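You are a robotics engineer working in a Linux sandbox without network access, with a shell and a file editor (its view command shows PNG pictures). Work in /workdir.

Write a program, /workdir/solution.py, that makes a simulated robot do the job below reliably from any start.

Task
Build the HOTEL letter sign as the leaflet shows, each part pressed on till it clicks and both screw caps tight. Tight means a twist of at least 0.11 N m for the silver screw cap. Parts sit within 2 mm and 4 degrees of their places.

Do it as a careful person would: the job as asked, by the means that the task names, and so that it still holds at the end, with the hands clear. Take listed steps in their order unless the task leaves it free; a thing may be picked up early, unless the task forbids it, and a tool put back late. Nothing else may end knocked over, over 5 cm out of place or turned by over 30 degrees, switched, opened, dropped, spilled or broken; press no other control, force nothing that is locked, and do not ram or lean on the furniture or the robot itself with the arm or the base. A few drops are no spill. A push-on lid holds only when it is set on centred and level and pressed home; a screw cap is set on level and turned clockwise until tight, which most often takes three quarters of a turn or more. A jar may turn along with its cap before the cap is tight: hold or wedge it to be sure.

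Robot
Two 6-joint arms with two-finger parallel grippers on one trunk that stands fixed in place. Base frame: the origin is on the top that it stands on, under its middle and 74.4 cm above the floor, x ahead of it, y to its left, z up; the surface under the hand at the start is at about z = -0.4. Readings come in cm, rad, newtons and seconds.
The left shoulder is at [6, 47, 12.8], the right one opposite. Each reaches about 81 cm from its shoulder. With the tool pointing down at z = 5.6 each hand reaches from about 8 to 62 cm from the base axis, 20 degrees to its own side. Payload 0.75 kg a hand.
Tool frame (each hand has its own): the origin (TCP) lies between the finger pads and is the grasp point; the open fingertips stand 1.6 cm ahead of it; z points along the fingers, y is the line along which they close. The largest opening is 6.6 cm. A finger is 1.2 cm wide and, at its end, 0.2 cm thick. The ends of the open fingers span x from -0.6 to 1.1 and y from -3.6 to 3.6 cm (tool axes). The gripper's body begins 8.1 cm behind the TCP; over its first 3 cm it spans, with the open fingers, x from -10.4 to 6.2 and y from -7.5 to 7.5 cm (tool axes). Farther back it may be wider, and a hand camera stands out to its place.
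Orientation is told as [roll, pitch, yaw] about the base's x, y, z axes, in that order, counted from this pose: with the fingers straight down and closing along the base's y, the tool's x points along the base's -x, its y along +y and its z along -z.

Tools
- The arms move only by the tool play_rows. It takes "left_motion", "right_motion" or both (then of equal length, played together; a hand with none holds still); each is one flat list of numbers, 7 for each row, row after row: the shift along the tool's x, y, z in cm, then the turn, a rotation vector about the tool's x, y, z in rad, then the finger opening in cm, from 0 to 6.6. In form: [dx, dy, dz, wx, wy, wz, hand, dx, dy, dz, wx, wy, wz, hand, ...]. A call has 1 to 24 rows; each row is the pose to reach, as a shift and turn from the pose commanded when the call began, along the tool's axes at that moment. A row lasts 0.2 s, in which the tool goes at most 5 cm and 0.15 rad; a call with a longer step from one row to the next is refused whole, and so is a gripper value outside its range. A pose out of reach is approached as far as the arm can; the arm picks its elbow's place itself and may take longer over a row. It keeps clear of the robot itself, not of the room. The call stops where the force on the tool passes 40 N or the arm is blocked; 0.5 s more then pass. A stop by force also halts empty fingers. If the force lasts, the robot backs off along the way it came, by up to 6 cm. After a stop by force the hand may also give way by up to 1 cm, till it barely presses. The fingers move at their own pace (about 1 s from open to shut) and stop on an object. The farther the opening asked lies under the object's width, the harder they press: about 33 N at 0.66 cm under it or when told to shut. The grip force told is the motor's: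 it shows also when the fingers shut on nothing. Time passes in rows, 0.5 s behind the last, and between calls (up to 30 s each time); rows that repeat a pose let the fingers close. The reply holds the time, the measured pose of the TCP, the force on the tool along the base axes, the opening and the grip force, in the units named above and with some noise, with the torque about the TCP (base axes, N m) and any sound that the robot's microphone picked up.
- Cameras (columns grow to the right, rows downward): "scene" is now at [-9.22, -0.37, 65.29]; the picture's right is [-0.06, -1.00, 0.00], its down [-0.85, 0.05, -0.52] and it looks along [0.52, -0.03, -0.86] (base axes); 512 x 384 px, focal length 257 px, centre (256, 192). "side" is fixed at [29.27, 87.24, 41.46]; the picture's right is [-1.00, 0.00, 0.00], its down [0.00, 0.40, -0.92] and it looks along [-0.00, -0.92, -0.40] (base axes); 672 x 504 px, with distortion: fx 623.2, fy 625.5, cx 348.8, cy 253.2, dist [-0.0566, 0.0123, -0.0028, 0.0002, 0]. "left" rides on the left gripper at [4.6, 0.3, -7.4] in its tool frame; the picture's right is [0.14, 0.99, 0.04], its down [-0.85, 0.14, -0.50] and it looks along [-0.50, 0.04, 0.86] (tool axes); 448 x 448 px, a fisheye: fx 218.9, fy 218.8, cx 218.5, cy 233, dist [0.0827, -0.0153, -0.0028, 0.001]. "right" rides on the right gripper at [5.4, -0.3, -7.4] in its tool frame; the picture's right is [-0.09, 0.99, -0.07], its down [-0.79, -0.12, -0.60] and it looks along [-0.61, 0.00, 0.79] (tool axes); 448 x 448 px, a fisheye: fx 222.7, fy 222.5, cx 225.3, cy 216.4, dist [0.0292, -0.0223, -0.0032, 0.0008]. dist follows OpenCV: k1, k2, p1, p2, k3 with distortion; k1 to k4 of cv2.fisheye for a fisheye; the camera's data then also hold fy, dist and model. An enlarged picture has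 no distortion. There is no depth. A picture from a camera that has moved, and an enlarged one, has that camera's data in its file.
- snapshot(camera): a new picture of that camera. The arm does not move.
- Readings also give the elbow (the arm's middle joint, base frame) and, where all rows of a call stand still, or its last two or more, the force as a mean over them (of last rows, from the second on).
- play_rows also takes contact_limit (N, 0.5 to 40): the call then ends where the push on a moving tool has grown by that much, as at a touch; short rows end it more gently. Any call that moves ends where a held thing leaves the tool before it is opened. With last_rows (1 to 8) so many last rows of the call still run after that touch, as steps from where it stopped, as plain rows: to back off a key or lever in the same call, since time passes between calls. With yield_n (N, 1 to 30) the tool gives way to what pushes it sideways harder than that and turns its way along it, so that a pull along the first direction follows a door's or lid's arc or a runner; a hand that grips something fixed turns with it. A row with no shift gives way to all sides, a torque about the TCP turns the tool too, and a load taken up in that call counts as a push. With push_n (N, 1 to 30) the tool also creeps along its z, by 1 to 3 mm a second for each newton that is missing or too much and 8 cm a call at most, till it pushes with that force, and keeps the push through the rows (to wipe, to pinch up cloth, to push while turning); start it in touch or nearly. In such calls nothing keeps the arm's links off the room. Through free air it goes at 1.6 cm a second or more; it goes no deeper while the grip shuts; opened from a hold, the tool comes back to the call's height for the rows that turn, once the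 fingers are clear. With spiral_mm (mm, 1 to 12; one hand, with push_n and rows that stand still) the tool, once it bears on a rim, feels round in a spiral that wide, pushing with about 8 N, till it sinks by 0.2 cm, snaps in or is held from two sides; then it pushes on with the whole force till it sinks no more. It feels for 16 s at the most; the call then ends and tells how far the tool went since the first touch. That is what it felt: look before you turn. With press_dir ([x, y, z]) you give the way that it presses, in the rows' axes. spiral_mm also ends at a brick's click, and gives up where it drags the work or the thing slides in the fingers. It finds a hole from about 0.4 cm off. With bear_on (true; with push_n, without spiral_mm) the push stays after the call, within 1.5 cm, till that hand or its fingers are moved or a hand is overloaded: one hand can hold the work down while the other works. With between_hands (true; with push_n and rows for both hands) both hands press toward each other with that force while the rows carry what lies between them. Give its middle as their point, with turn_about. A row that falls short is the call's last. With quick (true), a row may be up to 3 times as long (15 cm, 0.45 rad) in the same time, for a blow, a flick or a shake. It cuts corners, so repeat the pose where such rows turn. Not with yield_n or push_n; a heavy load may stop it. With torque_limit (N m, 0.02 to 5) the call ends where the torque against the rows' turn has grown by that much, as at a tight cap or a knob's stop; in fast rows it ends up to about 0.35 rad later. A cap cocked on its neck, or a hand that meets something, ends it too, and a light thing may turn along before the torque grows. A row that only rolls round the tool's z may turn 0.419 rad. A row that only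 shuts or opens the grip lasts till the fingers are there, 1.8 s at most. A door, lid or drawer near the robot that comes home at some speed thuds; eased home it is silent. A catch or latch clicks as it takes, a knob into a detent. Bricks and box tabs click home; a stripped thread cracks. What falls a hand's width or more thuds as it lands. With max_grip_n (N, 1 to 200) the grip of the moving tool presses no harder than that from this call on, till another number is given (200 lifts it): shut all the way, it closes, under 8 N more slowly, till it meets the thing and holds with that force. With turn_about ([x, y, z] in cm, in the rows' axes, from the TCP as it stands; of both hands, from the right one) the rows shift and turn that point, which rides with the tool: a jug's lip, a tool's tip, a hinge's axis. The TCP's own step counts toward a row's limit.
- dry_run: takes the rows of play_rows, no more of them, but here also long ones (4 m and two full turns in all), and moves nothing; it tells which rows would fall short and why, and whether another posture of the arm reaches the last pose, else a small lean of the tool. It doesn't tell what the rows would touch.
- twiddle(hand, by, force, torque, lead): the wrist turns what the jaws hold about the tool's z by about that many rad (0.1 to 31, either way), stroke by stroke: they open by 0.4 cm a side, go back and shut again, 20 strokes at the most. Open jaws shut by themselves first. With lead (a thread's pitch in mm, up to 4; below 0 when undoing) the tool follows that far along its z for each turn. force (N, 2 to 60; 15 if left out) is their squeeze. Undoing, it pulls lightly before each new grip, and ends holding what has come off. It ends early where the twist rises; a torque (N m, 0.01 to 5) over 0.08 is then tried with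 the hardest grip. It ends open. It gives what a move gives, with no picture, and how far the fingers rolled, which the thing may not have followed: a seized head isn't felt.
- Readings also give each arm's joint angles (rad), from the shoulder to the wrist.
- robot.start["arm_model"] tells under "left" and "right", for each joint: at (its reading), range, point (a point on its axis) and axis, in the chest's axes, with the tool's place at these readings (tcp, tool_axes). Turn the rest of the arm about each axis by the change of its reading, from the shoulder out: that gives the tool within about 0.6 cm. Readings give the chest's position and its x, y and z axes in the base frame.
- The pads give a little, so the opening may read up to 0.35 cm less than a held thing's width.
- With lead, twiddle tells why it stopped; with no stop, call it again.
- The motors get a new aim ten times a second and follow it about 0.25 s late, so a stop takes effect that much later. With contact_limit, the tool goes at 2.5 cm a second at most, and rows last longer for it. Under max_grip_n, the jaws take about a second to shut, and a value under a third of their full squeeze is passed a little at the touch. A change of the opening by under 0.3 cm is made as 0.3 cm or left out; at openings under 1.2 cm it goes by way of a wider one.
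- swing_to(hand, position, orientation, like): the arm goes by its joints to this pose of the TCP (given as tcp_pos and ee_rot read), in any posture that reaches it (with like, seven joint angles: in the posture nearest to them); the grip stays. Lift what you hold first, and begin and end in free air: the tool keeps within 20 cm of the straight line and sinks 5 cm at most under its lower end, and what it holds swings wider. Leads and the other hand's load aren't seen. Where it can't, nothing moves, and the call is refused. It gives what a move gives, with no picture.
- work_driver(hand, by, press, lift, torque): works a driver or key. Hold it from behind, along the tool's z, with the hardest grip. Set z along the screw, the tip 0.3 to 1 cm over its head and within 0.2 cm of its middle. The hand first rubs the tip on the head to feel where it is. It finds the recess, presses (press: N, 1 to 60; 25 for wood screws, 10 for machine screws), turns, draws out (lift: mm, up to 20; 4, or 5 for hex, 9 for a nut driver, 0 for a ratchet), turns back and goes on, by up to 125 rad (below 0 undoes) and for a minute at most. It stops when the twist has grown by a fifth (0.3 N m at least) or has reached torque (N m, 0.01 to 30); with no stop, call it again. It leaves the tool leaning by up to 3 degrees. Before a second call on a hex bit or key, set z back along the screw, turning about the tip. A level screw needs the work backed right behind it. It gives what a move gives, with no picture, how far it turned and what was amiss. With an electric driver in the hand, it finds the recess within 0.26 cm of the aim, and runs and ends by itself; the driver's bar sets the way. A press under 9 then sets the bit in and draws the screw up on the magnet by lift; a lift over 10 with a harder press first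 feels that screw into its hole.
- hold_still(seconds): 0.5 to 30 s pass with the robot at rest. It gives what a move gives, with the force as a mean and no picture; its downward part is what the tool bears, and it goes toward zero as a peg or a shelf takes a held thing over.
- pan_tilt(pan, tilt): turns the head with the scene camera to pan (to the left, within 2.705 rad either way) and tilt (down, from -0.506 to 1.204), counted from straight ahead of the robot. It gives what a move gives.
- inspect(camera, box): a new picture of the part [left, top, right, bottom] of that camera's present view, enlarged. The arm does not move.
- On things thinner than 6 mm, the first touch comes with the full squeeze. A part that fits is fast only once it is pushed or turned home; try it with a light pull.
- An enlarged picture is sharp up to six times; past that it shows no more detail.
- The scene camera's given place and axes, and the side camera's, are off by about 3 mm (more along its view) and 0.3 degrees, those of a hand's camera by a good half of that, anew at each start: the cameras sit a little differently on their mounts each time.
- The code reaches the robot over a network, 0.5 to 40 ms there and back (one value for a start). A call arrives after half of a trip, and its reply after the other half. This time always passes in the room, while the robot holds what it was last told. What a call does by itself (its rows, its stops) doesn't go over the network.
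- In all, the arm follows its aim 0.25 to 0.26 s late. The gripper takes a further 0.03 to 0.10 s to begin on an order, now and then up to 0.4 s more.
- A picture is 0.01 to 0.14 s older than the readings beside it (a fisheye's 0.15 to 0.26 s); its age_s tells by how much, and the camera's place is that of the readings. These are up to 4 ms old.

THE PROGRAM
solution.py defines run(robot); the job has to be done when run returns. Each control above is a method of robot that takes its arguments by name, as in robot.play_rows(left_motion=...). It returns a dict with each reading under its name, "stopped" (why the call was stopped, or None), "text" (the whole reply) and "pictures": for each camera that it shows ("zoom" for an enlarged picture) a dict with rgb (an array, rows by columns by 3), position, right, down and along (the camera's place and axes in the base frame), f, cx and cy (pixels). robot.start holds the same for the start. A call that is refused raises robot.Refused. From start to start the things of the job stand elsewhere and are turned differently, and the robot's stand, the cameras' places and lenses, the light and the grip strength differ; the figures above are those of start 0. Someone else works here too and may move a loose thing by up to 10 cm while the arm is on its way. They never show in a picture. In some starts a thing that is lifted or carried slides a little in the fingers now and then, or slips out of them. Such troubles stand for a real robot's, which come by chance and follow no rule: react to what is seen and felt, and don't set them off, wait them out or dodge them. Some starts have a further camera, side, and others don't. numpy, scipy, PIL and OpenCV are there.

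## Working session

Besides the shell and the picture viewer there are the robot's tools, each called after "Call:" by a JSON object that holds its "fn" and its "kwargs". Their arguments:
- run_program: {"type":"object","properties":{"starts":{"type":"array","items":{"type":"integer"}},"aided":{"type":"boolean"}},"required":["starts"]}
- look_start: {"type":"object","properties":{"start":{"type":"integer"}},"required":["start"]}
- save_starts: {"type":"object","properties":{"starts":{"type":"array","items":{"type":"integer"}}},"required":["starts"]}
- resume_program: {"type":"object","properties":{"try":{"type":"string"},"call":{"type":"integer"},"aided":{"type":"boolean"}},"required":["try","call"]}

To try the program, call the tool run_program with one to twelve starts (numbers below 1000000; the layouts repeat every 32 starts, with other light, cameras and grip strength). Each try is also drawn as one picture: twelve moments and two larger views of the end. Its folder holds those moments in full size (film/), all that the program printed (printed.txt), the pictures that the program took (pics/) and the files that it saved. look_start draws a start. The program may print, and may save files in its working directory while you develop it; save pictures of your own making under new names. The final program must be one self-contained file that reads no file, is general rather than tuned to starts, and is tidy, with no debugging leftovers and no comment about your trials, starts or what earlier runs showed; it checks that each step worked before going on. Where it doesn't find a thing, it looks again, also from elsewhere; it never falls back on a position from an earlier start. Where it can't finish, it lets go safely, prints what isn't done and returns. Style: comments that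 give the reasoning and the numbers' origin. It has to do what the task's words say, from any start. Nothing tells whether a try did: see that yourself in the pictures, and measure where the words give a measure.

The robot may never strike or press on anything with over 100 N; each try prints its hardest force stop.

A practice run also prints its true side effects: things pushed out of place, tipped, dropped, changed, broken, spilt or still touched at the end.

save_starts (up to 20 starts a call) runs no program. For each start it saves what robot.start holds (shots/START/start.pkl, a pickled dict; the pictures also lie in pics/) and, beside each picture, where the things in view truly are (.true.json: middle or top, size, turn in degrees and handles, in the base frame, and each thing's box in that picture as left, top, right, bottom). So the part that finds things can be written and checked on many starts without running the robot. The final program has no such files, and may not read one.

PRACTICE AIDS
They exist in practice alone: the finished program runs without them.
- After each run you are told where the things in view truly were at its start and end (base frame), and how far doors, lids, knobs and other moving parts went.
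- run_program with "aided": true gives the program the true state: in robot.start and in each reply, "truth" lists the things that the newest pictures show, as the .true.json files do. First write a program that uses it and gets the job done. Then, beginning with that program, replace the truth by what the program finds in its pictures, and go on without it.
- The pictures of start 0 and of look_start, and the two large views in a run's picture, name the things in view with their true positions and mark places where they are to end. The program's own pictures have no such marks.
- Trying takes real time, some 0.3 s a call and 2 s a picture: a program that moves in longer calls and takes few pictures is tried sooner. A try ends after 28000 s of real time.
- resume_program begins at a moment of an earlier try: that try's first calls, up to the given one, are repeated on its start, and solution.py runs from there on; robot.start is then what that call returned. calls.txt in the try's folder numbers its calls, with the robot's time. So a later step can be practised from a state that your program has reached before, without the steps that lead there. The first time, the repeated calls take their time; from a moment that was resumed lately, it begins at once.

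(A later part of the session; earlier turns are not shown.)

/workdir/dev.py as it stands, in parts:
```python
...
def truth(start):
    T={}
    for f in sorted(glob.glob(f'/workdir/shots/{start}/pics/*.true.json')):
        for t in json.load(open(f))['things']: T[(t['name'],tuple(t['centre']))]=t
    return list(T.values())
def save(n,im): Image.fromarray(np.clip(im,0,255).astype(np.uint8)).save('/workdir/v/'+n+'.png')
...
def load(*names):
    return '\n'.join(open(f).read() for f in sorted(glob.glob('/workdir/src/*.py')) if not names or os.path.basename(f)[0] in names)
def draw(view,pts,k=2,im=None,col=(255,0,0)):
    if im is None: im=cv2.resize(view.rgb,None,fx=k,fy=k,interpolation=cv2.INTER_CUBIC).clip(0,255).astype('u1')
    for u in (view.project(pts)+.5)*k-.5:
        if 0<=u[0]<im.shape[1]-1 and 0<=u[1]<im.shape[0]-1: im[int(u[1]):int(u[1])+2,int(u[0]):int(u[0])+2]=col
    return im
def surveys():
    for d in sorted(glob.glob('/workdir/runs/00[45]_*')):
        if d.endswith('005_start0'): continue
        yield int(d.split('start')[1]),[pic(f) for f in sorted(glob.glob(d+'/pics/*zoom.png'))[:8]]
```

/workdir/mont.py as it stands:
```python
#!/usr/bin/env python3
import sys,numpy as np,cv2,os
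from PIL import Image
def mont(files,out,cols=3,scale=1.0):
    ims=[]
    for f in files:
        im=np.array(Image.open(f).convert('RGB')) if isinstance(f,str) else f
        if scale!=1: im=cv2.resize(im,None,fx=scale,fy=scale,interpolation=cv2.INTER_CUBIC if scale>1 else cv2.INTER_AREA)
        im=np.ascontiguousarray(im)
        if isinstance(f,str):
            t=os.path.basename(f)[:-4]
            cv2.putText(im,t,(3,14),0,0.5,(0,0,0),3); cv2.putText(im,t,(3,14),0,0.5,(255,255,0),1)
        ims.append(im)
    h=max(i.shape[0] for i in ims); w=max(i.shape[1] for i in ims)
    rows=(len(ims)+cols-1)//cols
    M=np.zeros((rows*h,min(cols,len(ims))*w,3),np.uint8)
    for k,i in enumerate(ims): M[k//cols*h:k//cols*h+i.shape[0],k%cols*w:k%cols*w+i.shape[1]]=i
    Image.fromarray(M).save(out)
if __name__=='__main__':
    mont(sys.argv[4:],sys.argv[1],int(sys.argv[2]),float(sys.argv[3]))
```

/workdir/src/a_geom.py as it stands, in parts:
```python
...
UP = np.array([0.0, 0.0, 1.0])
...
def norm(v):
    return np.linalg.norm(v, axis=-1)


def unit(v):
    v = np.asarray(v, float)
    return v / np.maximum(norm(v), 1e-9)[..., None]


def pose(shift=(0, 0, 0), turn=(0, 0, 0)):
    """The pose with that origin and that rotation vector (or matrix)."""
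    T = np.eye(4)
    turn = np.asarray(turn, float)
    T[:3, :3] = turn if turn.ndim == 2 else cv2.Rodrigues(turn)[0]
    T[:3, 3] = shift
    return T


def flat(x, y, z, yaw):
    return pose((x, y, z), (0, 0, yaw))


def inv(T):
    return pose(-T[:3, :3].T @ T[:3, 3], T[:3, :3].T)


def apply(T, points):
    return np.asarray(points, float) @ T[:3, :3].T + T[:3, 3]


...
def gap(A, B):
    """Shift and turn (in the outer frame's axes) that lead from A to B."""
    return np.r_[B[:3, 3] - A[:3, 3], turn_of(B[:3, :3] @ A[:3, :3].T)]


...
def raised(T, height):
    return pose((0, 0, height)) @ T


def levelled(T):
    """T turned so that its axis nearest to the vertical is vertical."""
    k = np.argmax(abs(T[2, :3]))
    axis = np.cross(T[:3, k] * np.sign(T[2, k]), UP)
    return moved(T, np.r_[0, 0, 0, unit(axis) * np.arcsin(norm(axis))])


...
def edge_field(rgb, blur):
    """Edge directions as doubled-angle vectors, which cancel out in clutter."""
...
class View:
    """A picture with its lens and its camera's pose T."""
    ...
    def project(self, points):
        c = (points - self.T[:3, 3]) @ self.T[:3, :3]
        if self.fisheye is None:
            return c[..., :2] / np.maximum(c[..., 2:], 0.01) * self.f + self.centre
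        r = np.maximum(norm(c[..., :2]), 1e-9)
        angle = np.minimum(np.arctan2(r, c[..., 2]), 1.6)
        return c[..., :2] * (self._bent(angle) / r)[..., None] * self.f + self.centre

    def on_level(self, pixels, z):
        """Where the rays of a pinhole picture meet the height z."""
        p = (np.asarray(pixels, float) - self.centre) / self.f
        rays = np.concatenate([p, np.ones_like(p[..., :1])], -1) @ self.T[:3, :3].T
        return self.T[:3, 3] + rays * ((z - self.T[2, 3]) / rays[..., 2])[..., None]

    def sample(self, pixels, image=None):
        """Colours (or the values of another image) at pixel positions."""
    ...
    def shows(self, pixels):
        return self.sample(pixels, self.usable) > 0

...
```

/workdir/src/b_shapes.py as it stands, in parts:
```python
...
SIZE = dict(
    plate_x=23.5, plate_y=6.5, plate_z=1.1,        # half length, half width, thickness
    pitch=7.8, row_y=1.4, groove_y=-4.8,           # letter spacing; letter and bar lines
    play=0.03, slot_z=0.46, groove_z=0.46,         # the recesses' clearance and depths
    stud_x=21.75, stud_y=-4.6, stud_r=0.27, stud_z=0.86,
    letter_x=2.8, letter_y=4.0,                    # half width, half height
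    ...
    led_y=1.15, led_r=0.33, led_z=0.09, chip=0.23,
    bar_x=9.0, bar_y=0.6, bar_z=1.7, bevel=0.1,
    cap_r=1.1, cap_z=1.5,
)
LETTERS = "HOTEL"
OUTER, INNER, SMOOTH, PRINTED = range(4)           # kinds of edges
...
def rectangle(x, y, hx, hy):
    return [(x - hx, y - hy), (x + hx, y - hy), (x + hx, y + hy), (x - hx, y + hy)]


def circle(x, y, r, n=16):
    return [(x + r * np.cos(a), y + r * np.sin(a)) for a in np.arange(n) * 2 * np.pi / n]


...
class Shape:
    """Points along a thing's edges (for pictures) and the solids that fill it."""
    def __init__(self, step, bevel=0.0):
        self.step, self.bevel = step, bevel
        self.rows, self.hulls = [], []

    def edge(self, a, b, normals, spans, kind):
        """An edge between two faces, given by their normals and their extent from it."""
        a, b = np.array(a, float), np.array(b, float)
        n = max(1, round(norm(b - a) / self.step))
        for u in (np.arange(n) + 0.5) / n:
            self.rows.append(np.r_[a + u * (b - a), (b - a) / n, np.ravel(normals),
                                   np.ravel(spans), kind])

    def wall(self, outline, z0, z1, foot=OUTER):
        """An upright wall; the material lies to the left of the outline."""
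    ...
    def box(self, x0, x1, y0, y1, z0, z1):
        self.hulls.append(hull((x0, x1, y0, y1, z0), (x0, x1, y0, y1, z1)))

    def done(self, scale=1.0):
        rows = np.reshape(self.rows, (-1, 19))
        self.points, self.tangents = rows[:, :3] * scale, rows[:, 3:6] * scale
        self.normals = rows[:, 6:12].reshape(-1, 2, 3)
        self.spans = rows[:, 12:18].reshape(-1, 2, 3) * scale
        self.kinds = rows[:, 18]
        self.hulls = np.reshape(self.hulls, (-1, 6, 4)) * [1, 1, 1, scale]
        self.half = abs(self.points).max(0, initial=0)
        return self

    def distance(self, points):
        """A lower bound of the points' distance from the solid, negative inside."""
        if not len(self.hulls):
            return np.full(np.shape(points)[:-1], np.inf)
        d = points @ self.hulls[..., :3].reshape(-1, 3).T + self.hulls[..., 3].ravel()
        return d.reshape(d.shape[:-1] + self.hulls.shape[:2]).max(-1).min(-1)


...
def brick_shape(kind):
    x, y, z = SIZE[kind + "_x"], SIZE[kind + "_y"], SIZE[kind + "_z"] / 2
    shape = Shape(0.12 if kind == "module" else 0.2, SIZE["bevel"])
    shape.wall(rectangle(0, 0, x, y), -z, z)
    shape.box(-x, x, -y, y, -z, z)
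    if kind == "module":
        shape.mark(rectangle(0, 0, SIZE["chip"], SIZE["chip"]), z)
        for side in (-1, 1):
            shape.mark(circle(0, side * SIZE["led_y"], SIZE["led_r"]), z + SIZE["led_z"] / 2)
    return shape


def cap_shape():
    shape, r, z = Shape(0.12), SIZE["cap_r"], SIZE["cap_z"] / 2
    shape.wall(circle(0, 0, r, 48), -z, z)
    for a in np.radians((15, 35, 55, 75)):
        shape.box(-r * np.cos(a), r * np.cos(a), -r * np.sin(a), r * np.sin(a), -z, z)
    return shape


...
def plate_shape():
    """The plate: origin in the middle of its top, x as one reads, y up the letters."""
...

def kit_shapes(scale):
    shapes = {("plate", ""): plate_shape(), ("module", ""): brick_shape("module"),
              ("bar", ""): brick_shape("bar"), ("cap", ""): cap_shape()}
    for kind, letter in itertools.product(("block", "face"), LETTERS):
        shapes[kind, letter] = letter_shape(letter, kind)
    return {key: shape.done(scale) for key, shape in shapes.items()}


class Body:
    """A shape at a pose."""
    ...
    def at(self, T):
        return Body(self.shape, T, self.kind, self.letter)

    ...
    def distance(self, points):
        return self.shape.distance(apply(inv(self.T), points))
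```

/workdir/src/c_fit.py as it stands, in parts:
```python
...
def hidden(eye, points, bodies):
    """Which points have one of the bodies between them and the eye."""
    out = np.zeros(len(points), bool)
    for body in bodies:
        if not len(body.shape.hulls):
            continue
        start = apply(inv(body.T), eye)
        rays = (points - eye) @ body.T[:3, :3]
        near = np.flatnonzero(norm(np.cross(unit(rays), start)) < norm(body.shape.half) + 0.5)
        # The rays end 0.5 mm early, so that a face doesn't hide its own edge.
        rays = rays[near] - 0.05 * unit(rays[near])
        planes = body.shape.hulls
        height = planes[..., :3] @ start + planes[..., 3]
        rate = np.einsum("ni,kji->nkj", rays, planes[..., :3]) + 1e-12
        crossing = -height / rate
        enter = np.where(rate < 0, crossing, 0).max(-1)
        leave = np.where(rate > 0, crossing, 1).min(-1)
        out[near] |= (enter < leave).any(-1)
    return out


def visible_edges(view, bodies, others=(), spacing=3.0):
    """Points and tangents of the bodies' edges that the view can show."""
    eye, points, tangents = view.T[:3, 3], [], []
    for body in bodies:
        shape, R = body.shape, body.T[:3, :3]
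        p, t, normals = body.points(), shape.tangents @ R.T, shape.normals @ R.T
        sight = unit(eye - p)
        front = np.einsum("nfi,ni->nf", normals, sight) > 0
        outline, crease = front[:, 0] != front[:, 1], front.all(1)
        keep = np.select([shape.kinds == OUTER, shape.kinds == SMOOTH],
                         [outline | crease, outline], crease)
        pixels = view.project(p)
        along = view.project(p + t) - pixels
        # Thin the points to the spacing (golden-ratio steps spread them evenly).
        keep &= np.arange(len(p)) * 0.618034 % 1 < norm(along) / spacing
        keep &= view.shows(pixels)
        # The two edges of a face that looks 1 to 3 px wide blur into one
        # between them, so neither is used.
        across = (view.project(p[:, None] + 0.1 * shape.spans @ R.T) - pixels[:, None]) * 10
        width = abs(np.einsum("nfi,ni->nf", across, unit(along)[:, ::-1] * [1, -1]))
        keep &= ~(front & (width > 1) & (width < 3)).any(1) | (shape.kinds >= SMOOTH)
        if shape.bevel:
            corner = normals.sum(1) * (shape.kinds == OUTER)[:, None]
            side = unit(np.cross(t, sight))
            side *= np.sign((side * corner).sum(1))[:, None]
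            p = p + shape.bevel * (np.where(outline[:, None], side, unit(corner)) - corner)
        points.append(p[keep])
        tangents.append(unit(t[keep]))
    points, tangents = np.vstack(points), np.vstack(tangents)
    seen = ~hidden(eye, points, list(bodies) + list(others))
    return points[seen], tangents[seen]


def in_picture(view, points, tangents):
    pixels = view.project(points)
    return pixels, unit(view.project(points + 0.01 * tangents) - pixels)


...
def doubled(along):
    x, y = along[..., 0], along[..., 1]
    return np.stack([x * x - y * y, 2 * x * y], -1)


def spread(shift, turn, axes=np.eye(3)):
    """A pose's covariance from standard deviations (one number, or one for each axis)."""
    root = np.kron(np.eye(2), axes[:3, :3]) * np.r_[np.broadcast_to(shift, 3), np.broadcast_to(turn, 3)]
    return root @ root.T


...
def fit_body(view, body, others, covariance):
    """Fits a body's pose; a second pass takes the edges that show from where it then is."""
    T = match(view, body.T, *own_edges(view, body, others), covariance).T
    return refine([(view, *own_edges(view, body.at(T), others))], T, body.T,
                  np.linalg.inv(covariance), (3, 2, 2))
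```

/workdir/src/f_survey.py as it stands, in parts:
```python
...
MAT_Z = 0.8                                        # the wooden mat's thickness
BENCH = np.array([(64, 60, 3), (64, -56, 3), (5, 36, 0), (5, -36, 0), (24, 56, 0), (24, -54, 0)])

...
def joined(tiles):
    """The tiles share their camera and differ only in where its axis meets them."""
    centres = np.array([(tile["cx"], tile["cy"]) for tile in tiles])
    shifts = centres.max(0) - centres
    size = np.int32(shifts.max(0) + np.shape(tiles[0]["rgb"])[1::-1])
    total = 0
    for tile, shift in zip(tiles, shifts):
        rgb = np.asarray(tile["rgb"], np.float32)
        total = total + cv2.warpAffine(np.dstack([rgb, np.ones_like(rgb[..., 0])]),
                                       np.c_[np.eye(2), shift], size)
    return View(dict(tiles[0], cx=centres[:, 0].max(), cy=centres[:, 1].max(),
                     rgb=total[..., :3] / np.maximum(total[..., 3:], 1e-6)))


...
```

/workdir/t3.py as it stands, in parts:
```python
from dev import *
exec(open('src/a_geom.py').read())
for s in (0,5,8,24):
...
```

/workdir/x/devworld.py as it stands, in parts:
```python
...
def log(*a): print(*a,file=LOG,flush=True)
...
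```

```bash
cd /workdir && python3 - <<'E'
s=open('src/b_shapes.py').read()
s=s.replace('''    bar_x=9.0, bar_y=0.6, bar_z=1.7, bevel=0.1,
    cap_r=1.1, cap_z=1.5,
''','''    bar_x=9.0, bar_y=0.6, bar_z=1.7, module_bevel=0.1, bar_bevel=0.18,
    cap_r=1.1, cap_z=1.5,
    mat_x=38.89, mat_front=-8.83, mat_back=27.02, mat_z=0.85,
    leaflet_x=21.0, leaflet_y=27.4, leaflet_lean=0.52,
''').replace('SIZE["bevel"]','SIZE[kind + "_bevel"]')
s=s.replace('''        self.half = abs(self.points).max(0, initial=0)
        return self
''','''        self.radius = norm(np.array(self.corners)).max() * scale
        self.half = abs(self.points).max(0, initial=0)
        # Points well inside: from any side, a picture shows the thing's colour there.
        tries = np.random.default_rng(0).uniform(-1, 1, (600, 3)) * self.half
        self.core = tries[self.distance(tries) < -0.3][:30]
        return self
''').replace('''        self.rows, self.hulls = [], []''','''        self.rows, self.hulls, self.corners = [], [], []''').replace('''(x0, x1, y0, y1, z1)))
''','''(x0, x1, y0, y1, z1)))
        self.corners += itertools.product((x0, x1), (y0, y1), (z0, z1))
        return self
''').replace('''        if not len(self.hulls):
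            return np.full(np.shape(points)[:-1], np.inf)
        d = points @ self.hulls[..., :3].reshape(-1, 3).T + self.hulls[..., 3].ravel()
        return d.reshape(d.shape[:-1] + self.hulls.shape[:2]).max(-1).min(-1)
''','''        return (self._along_normals(points) + self.hulls[..., 3]).max(-1).min(-1)

    def _along_normals(self, vectors):
        return np.tensordot(vectors, self.hulls[..., :3], (-1, -1))

    def entry(self, starts, rays):
        """After which share of its length each ray enters the solid; 1 if it doesn't."""
        rate = self._along_normals(rays) + 1e-12
        crossing = -(self._along_normals(starts) + self.hulls[..., 3]) / rate
        enter = np.where(rate < 0, crossing, 0).max(-1)
        leave = np.where(rate > 0, crossing, 1).min(-1)
        return np.where(enter < leave, enter, 1).min(-1)
''')
s=s.replace('''def kit_shapes(scale):
    shapes = {("plate", ""): plate_shape(), ("module", ""): brick_shape("module"),
              ("bar", ""): brick_shape("bar"), ("cap", ""): cap_shape()}''','''def mat_shape():
    """The wooden mat with the plate's four corner stops, in the plate's frame."""
    s, shape = SIZE, Shape(0.3)
    x, front, back, top = s["mat_x"], s["mat_front"], s["mat_back"], -s["plate_z"]
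    shape.wall([(-x, front), (x, front), (x, back), (-x, back)], top - s["mat_z"], top)
    shape.box(-x, x, front, back, top - s["mat_z"], top)
    for x, y in rectangle(0, 0, s["plate_x"] - 0.6, s["plate_y"] - 0.6):
        shape.box(x - 1.7, x + 1.7, y - 1.7, y + 1.7, top, -0.3)
    return shape


def kit_shapes(scale):
    shapes = {("plate", ""): plate_shape(), ("mat", ""): mat_shape(), ("cap", ""): cap_shape(),
              ("module", ""): brick_shape("module"), ("bar", ""): brick_shape("bar")}''')
s+='''
    def entry(self, starts, rays):
        return self.shape.entry(apply(inv(self.T), starts), rays @ self.T[:3, :3])

    def near(self, point, reach):
        return self.distance(point) < reach


def ground(bodies, points):
    """The height of the highest thing, up to 10 cm, straight above or below each point."""
    starts = np.c_[points[:, :2], np.full(len(points), 10.0)]
    reach = norm(points - points.mean(0)).max() + 8
    return 10 - 20 * np.min([body.entry(starts, -20 * UP) for body in bodies
                             if body.near(points.mean(0), reach)] + [np.ones(len(points))], 0)
'''
open('src/b_shapes.py','w').write(s)
s=open('src/c_fit.py').read()
i=s.index('    for body in bodies:\n        if not len(body.shape.hulls)'); j=s.index('    return out\n')
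s=s[:i]+'''    # The rays end 0.5 mm early, so that a face doesn't hide its own edge.
    ways = unit(points - eye)
    rays = points - eye - 0.05 * ways
    for body in bodies:
        near = np.flatnonzero(norm(np.cross(ways, body.T[:3, 3] - eye)) < body.shape.radius)
        if len(near):
            out[near] |= body.entry(eye, rays[near]) < 1
'''+s[j:]
open('src/c_fit.py','w').write(s)
s=open('src/a_geom.py').read()
s=s.replace('''def pose(shift''','''def ramp(value, zero, one):
    return np.clip((value - zero) / (one - zero), 0, 1)


def pose(shift''')
open('src/a_geom.py','w').write(s)
E
cat >> src/f_survey.py <<'E'


def surroundings(plate, scale):
    """Boxes round the table, the leaflet, the head's pole and the arms' feet."""
    def solid(T, *sides):
        return Body(Shape(1).box(*sides).done(), T, "room")
    table = raised(plate, -(SIZE["plate_z"] + SIZE["mat_z"]) * scale)
    leaflet = plate @ pose((0, SIZE["leaflet_y"] * scale, -1.3), (-SIZE["leaflet_lean"], 0, 0))
    x = SIZE["leaflet_x"] * scale
    things = [solid(table, -120, 120, -60, 80, -5, 0), solid(leaflet, -x, x, 0, 8, -5, 31),
              solid(pose(), -6, 5.5, -5.5, 5.5, -2, 3), solid(pose(), -12, 3, -3, 3, 0, 55)]
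    for foot in (pose((6, 47, 0)), pose((6, -47, 0))):
        things += [solid(foot, -10.4, 10.4, -10.4, 10.4, -2, 2), solid(foot, -8, 8, -8, 8, 0, 18)]
    return things


def tints(rgb, grey):
    """How much (0 to 1) colours look like each kind of part, given the table's grey.

    In logarithms, green over blue is 0.2 to 0.4 on the mat and above 0.65 on a
    face; red over green is above 0.8 on the bar; red over blue is about 0.5 on
    the mat, -0.5 on the plate, and near 0 on what is white, grey or silver.
    """
    r, g, b = np.moveaxis(np.log((rgb + 10) / (grey + 10)), -1, 0)
    red, plain = ramp(r - g, 0.45, 0.7), ramp(abs(r - b), 0.38, 0.2)
    return dict(bar=red, face=ramp(g - b, 0.42, 0.6) * (1 - red), block=plain,
                module=np.maximum(plain, ramp(g - b, 0.42, 0.6) * 0.5), cap=0.6 + 0.4 * plain)


def resting_turns(kind, letter, usual):
    """Orientations to try: on the faces a part is laid out on, or on the others."""
    sides = [pose(turn=t) for t in np.pi / 2 * np.array(
        [(0, 0, 0), (0, 1, 0), (1, 0, 0), (0, -1, 0), (-1, 0, 0), (2, 0, 0)])]
    first, then, step = dict(module=((0, 1), (2,), 10), bar=((0,), (), 2),
                             cap=((0,), (1,), 180 if usual else 12)).get(kind, ((0,), range(1, 6), 6))
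    yaws = np.radians(np.arange(0, 360 if letter in ("T", "E", "L") else 180, step))
    return [flat(0, 0, 0, yaw) @ sides[i] for i in (first if usual else then) for yaw in yaws]


class Survey:
    """Searches a panorama for parts: first coarsely in a view from straight above."""

    DENSITY, TILE, MARGIN = 5, 70, 56              # px/cm; px; px, for half a bar

    def __init__(self, view, level):
        self.view, self.level = view, level
        eye = view.T[:3, 3]
        # 70 x 140 cm of the table, and the margin.
        size = np.array([10, 5]) * self.TILE + 2 * self.MARGIN
        cx, cy = size / 2 + self.DENSITY * (np.array([4, 36]) - eye[1::-1])
        self.above = View(dict(rgb=np.zeros((1, 1, 3)), position=eye, right=(0, -1, 0),
                               down=(-1, 0, 0), along=-UP, cx=cx, cy=cy,
                               f=self.DENSITY * (eye[2] - level)))
        self.floor = self.above.on_level(np.stack(np.meshgrid(*map(np.arange, size)), -1), level)
        pixels = view.project(self.floor)
        rgb = view.sample(pixels, cv2.GaussianBlur(view.rgb, (0, 0), 1.0))
        self.free = view.shows(pixels)
        self.field = edge_field(rgb, 0.5)
        table = np.linspace((9, -30, 0), (9, 30, 0), 60)
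        self.grey = np.median(view.sample(view.project(table)), 0)
        self.tints = tints(rgb, self.grey)

    def rule_out(self, bodies):
        points = self.floor[self.free] + 0.1 * UP
        self.free[self.free] = ~np.concatenate([hidden(self.view.T[:3, 3], part, bodies)
                                                for part in np.array_split(points, 20)])

    def guesses(self, part, usual):
        """Poses at which the part's outline and colour fit, best first."""
        tint = np.where(self.free, self.tints[part.kind], 0.3).astype(np.float32)
        field = self.field * cv2.dilate(np.uint8(self.free), np.ones((3, 3)))[..., None]
        n, found = self.TILE, []
        maps = np.stack([field[..., 0], field[..., 1], tint])
        windows = np.lib.stride_tricks.sliding_window_view(maps, (n, n), (1, 2))
        busy = (tint > 0.7) & (norm(field) > 0.15)
        turns = resting_turns(part.kind, part.letter, usual)
        for top, left in itertools.product(*(range(self.MARGIN, side - self.MARGIN, n)
                                             for side in tint.shape)):
            if busy[top - 10:top + n + 10, left - 10:left + n + 10].sum() < 10:
                continue
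            middle = np.array([left, top]) + n // 2
            poses, scores = [], []
            for turn in turns:
                height = self.level - apply(turn, part.shape.points)[:, 2].min()
                poses.append(pose(self.above.on_level(middle, height)) @ turn)
                layers, spots, weights = self._template(part.at(poses[-1]))
                spots = spots - n // 2
                scores.append(np.tensordot(weights, windows[layers, spots[:, 1], spots[:, 0]], 1))
            which, best = np.argmax(scores, 0), np.max(scores, 0)
            for row, column in np.argwhere(best == cv2.dilate(best, np.ones((9, 9)))):
                found.append((best[row, column], (left + column, top + row), poses[which[row, column]]))
        found.sort(key=lambda guess: -guess[0])
        kept = []
        for score, pixel, T in found[:40]:
            T = pose(self.above.on_level(pixel, T[2, 3]), T[:3, :3])
            if all(norm(gap(T, other)) > 0.8 for _, other in kept):
                kept.append((score - 1, T))
        return kept

    def _template(self, body):
        shape, R, points = body.shape, body.T[:3, :3], body.points()
        front = np.einsum("nfi,ni->nf", shape.normals @ R.T, self.above.T[:3, 3] - points) > 0
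        keep = np.flatnonzero((front[:, 0] != front[:, 1]) | front.all(1) & (shape.kinds == OUTER))
        keep = keep[np.linspace(0, len(keep) - 1, 60).astype(int)]
        pixels, along = in_picture(self.above, points[keep], unit(shape.tangents[keep] @ R.T))
        inside = self.above.project(apply(body.T, shape.core[:16]))
        return (np.repeat([0, 1, 2], [60, 60, len(inside)]),
                np.int32(np.vstack([pixels, pixels, inside]).round()),
                np.float32(np.r_[doubled(along).T.ravel() / 60, np.ones(len(inside)) / len(inside)]))


def fit_resting(view, body, others, shift, turn):
    """Fits a part that lies on something: level unless the ground under it is uneven.

    A picture tells distance poorly, so the part is slid along the line of
    sight until it touches the ground.
    """
    def grounded(T):
        way = (T[:3, 3] - view.T[:3, 3]) / (T[2, 3] - view.T[2, 3])
        points, low, high = apply(T, body.shape.points[::2]), -3.0, 6.0
        # Shrunk a little, so that what merely stands beside it doesn't count.
        points[:, :2] -= 0.2 * unit(points[:, :2] - T[:2, 3])
        for _ in range(9):
            rise = (low + high) / 2
            sunk = (ground(others, points + rise * way) > points[:, 2] + rise).sum() > 1
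            low, high = (rise, high) if sunk else (low, rise)
        return pose(rise * way) @ T

    T = grounded(body.T)
    around = T[:3, 3] + 1.25 * body.shape.points[::3] @ T[:3, :3].T
    fits = [fit_body(view, body.at(grounded(levelled(T))), others,
                     spread((shift, shift, 0.01), (0.003, 0.003, turn)))]
    if np.ptp(ground(others, around)) > 0.2:
        fits.append(fit_body(view, body.at(T), others, spread((shift, shift, 0.01), (0.14, 0.14, turn))))
    fit = fits[-1] if fits[-1].score > fits[0].score + 0.03 else fits[0]
    fit.T = grounded(fit.T)
    return fit
E
python3 - <<'E'
s=open('/workdir/src/f_survey.py').read()
s=s.replace('''    return View(dict(tiles[0], cx=centres[:, 0].max(), cy=centres[:, 1].max(),
                     rgb=total[..., :3] / np.maximum(total[..., 3:], 1e-6)))''','''    view = View(dict(tiles[0], cx=centres[:, 0].max(), cy=centres[:, 1].max(),
                     rgb=total[..., :3] / np.maximum(total[..., 3:], 1e-6)))
    view.usable = cv2.erode(np.uint8(total[..., 3] > 0.5), np.ones((5, 5)), borderValue=0)
    return view''').replace("[(64, 60, 3), (64, -56, 3), (5, 36, 0), (5, -36, 0), (24, 56, 0), (24, -54, 0)]","[(68, 60, 3), (68, -56, 3), (4, 36, 0), (4, -36, 0), (30, 66, 0), (30, -60, 0)]")
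open('/workdir/src/f_survey.py','w').write(s)
E
cat > t13.py <<'E'
from dev import *
import time,sys
exec(load(*'abcf'))
P=pickle.load(open('plates.pkl','rb'))
for s,tiles in surveys():
    if sys.argv[1:] and str(s) not in sys.argv: continue
    v=joined(tiles); v.T,T,k=P[s]; S=kit_shapes(k); t0=time.time()
    B=[Body(S['plate',''],T,'plate'),Body(S['mat',''],T,'mat')]+surroundings(T,k)
    sv=Survey(v,T[2,3]-1.1*k); sv.rule_out(B); TR=truth(s); line=''
    for kind,L,n in [('bar','',1)]+[(a,b,1) for a in('block','face') for b in 'EHOTL']+[('module','',5),('cap','',2)]:
        part=Body(S[kind,L],None,kind,L); G=sv.guesses(part,True); line+=' '+kind[:2]+L
        for i,(sc,G0) in enumerate(G[:n+(n>1)]):
            f=fit_resting(v,part.at(G0),B,.25,.07)
            tr=[t for t in TR if kind in t['name'] and (not L or f' {L.lower()} ' in t['name'])]
            d=min([norm((f.T[:3,3]-t['centre'])[:2]) for t in tr],default=0)
            line+=' %d/%d%s'%(sc*100,f.score*100,'!' if d>1.5 else '')
            if i<n:
                tl=np.degrees(norm(gap(f.T,levelled(f.T))))
                if tl>3: line+='(t%d)'%tl
                B.append(part.at(f.T)); sv.rule_out(B[-1:])
    print(s,round(time.time()-t0),line,[(t['name'][-7:],t['tilt']) for t in TR if t['tilt'] not in(0,90)],flush=True)
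    save('s%d'%s,draw(v,visible_edges(v,[b for b in B if b.kind!='room'])[0],1))
E
python3 t13.py
```

```text
0 8  ba -10/0! blE 30/42! blH 28/10! blO 33/45! blT 35/41! blL 36/28! faE 63/96(t8) faH 60/97(t7) faO -1/45! faT 41/73! faL -12/65! mo 52/56 50/35! 48/83 48/19! 48/48! 47/24! ca 58/78 37/85 33/59 [(' h face', 7), (' e face', 8)]
1 7  ba 30/0! blE 63/93 blH 28/7! blO 35/46! blT 35/45! blL 40/19! faE 69/96 faH 36/56! faO 13/46! faT 71/99 faL -13/89(t3) mo 63/94 47/55! 45/28! 45/16! 44/65! 44/65! ca 58/75 31/36 30/36 []
11 7  ba 78/0 blE 30/35!(t13) blH 26/26!(t9) blO 28/35! blT 28/6! blL 37/22! faE 67/97 faH 33/57!(t16) faO 6/47! faT 65/97 faL 17/61! mo 51/35! 49/78! 47/46 40/0! 40/0! 39/0! ca 42/66 42/75 28/51 []
17 13  ba 44/0! blE 67/95 blH 29/50!(t11) blO 26/37! blT 28/13! blL 32/44!(t26) faE 39/72!(t7) faH 31/58! faO 6/49! faT 67/96 faL -7/69!(t10) mo 49/1! 49/80 49/50! 47/42! 46/0! 45/61! ca 63/82 59/71 30/62 [('t block', 13), (' h face', 7)]
2 8  ba 10/0! blE 30/96 blH 25/45! blO 25/10! blT 25/0! blL 32/17! faE 66/96 faH 56/96(t9) faO 85/99 faT 46/99 faL -19/59! mo 63/94 50/50! 47/53 39/40! 39/14! 39/62! ca 50/85 38/50(t9) 37/60 [(' h face', 9)]
3 11  ba -51/99! blE 34/47! blH 58/90 blO 27/16! blT 62/92 blL 40/28!(t13) faE 72/98 faH 65/96 faO -4/46! faT -12/91 faL -11/86! mo 47/38! 46/49! 46/69 46/2! 45/54! 45/77! ca 43/69 31/64 30/59 []
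30 12  ba 67/0 blE 63/97(t8) blH 28/7! blO 26/21! blT 37/65! blL 28/22! faE 71/99 faH 71/97 faO 13/49! faT 71/99 faL -8/86 mo 48/91 45/75!(t7) 42/0! 42/0! 41/37! 41/69! ca 62/87 43/78 40/43 [('e block', 9)]
7 11  ba 0/0! blE 44/28! blH 29/7! blO 26/27!(t23) blT 38/64! blL 35/0! faE 32/61! faH 71/98 faO 0/99 faT 60/95 faL -9/86 mo 50/78 49/0! 47/52! 43/47!(t3) 43/32! 43/50! ca 53/80 35/64(t12) 35/39 [(' module', 20), ('t block', 7)]
24 9  ba 0/0! blE 30/12! blH 68/96 blO 81/91 blT 28/12! blL 31/20! faE 61/95(t10) faH 72/99 faO 3/52! faT -25/72!(t3) faL -12/88 mo 54/52! 52/95 51/94 51/35! 49/64!(t8) 46/50! ca 28/56(t15) 27/19 26/62 [(' e face', 10)]
5 8  ba -55/49!(t5) blE 67/95 blH 28/41! blO 34/43! blT 46/74! blL 43/13! faE 27/72! faH 6/45! faO 4/54! faT -4/87! faL -13/95! mo 62/49 55/95 55/28! 48/44! 47/1! 44/43! ca 61/77 57/77 31/29 []
8 10  ba blE 59/93 blH 53/92 blO 52/96 blT 52/97 blL 50/93 faE -30/24! faH -40/83! faO -40/80! faT -39/49!(t6) faL -33/46! mo 59/18! 57/99(t5) 56/22! 54/30! 53/93(t4) 50/1! ca 45/77 34/43 34/76 []
```

```bash
cd /workdir && sed -i 's/solid(pose(), -12, 3, -3, 3, 0, 55)/solid(pose(), -12, 2.5, -3, 3, 0, 20)/' src/f_survey.py && python3 t13.py
```

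```text
0 12  ba 83/0 blE 73/98 blH 68/95 blO 72/94 blT 55/90 blL 68/94 faE 63/96(t8) faH 60/97(t7) faO 83/99 faT 66/98 faL 72/97 mo 62/95 57/32! 55/48! 54/93 53/21! 53/43! ca 58/78 43/42 37/85 [(' h face', 7), (' e face', 8)]
1 13  ba 75/0 blE 63/93 blH 57/88 blO 76/95 blT 58/94 blL 70/94 faE 69/96 faH 71/97 faO 82/98 faT 71/99 faL 81/97 mo 63/94 59/85 58/80 57/83 57/56 56/46! ca 62/70 58/75 33/50 []
11 13  ba 84/99 blE 61/93 blH 66/93 blO 78/96 blT 67/93 blL 68/97 faE 67/97 faH 65/93 faO 80/98 faT 65/97 faL 70/94 mo 68/87 58/35!(t6) 56/97 54/46! 53/98 53/20! ca 67/66 47/40(t6) 42/75 []
17 10  ba 83/98 blE 70/94 blH 65/90 blO 86/96 blT 47/92(t12) blL 73/98 faE 70/99 faH 63/95(t7) faO 86/99 faT 67/99 faL 68/97 mo 60/61 57/48! 56/89 52/58! 51/69 50/28! ca 63/82 59/71 44/50 [('t block', 13), (' h face', 7)]
2 12  ba 85/98 blE 64/92 blH 62/98 blO 82/99 blT 69/92 blL 74/97 faE 66/96 faH 56/96(t9) faO 85/99 faT 70/96 faL 73/95 mo 63/94 62/75 58/95(t3) 57/89 56/35! 53/60 ca 50/85 38/46 37/60 [(' h face', 9)]
3 11  ba 80/0 blE 57/94 blH 58/90 blO 71/93 blT 62/92 blL 67/96 faE 72/98 faH 65/96 faO 81/99 faT 68/99 faL 76/98 mo 58/29! 55/40! 54/97 54/75 51/27! 51/39! ca 43/69 42/70 34/62 []
30 14  ba 76/64 blE 63/97(t8) blH 52/95 blO 76/98 blT 69/96 blL 70/94 faE 71/99 faH 71/97 faO 87/99 faT 71/99 faL 83/99 mo 58/97 48/91 48/41!(t8) 47/2! 47/1! 47/49! ca 62/87 43/78 38/52 [('e block', 9)]
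7 14  ba 84/99 blE 64/97 blH 52/88 blO 79/94 blT 65/96(t7) blL 67/90 faE 74/99 faH 71/98 faO 84/98 faT 60/95 faL 82/97 mo 62/80 57/88 52/57! 52/42!(t6) 51/57 50/26! ca 53/80 35/39 35/31 [(' module', 20), ('t block', 7)]
24 14  ba 79/95 blE 56/91 blH 68/96 blO 81/91 blT 60/94 blL 72/97 faE 61/95(t10) faH 72/99 faO 85/99 faT 69/97 faL 83/97 mo 63/98 61/40! 59/68 52/95 52/10! 51/94 ca 60/66 53/67 41/45 [(' e face', 10)]
5 13  ba 84/0 blE 67/95 blH 68/90 blO 83/97 blT 65/94 blL 76/94 faE 68/96 faH 65/98 faO 85/99 faT 71/98 faL 67/98 mo 62/49 61/54 55/95 55/28! 53/62!(t6) 51/41! ca 61/77 57/77 35/54 []
8 13  ba 85/0 blE 59/93 blH 53/92 blO 80/96 blT 52/97 blL 50/93 faE 65/95 faH 70/94 faO 84/99 faT 69/99 faL 79/99 mo 59/18! 57/99(t5) 56/22! 55/97 54/94 54/30! ca 45/77 36/50 36/46 []
```

```bash
cd /workdir && python3 - <<'E'
s=open('src/c_fit.py').read()
s=s.replace('''        if shape.bevel:
''','''        keep[keep] = ~hidden(eye, p[keep], list(bodies) + list(others))
        if shape.bevel:
''').replace('''    points, tangents = np.vstack(points), np.vstack(tangents)
    seen = ~hidden(eye, points, list(bodies) + list(others))
    return points[seen], tangents[seen]
''','''    return np.vstack(points), np.vstack(tangents)
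''')
open('src/c_fit.py','w').write(s)
s=open('src/f_survey.py').read()
s=s.replace('''    def rule_out(self, bodies):
''','''    def rule_out(self, bodies):
        """Blanks what these things hide, and their edges."""
        edges = self.above.project(visible_edges(self.view, bodies, spacing=1)[0])
        for pixel in np.int32(edges.round()):
            cv2.circle(self.field, pixel, 2, 0, -1)
''').replace("cv2.dilate(np.uint8(self.free), np.ones((3, 3)))[..., None]","self.free[..., None]")
open('src/f_survey.py','w').write(s)
s=open('t13.py').read()
s=s.replace("line+=' %d/%d%s'%(sc*100,f.score*100,'!' if d>1.5 else '')","line+=' %d/%d%s'%(sc*100,f.score*100,'!' if d>1.5 else '') if not L or f.score<.85 or d>1.5 else ''").replace("line+=' '+kind[:2]+L","line+=L or ' '+kind[:2]")
s=s.replace("            if i<n:\n","            if n>1:\n                u=v.project(f.T[:3,3]).astype(int); w=View(dict(tiles[0],rgb=cv2.getRectSubPix(v.rgb,(73,73),u.astype(float)))); w.T=v.T; w.centre=v.centre-u+36; crops.append(draw(w,visible_edges(w,[part.at(f.T)],B,5)[0],2))\n            if i<n:\n").replace("for s,tiles","crops=[]\nfor s,tiles")+"save('a',np.vstack([np.hstack(crops[i:i+9]) for i in range(0,len(crops),9)]))\n"
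open('t13.py','w').write(s)
E
python3 t13.py
```

```text
0 11  ba 81/91EHOTLE(t8)H(t7)OTL mo 62/94 55/44! 54/85 54/92 50/19! 50/8! ca 58/78 33/59 29/47 [(' h face', 7), (' e face', 8)]
1 8  ba 68/56EHOTLEHOTL mo 58/82 58/79 57/86 55/90 54/43! 53/69 ca 59/72 58/75 37/55 []
11 13  ba 78/88EHOTLEHOTL mo 61/87 53/37! 53/94 53/40! 52/37! 52/97 ca 67/66 37/55 36/75 []
17 13  ba 83/92EHOT(t12)LEH(t7)OTL mo 60/63 56/43! 55/68 51/66 51/96 49/78 ca 63/82 54/71 43/50 [('t block', 13), (' h face', 7)]
2 8  ba 84/90EHOTLEH(t9)OTL mo 63/92 58/79 53/64 43/97 39/40! 39/47! ca 50/85 37/60 30/51 [(' h face', 9)]
3 8  ba 80/65EHOTLEHOTL mo 57/30! 55/35! 54/96 51/77 50/20! 46/17! ca 42/70 41/69 34/62 []
30 8  ba 76/65E(t8)HOTLEHOTL mo 58/96 44/69 44/94 44/91 44/14! 41/57! ca 62/87 38/52 37/46 [('e block', 9)]
7 8  ba 84/88EHOT(t7)LEHOTL mo 62/81 57/88 51/60 50/72 50/4! 48/14! ca 53/80 34/37 33/55 [(' module', 20), ('t block', 7)]
24 14  ba 79/61EHOTLE(t10)HOTL mo 63/96 57/69 51/11! 50/46! 49/48! 46/39! ca 60/66 53/67 41/45 [(' e face', 10)]
5 11  ba 84/89EHOTLEHOTL mo 62/50 60/67 51/31! 48/44! 48/97 48/95 ca 61/77 57/77 37/58 []
8 12  ba 85/72EHOTLEHOTL mo 58/14! 56/24! 55/96 54/52! 51/94 48/96 ca 41/77 36/50 34/43 []
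```

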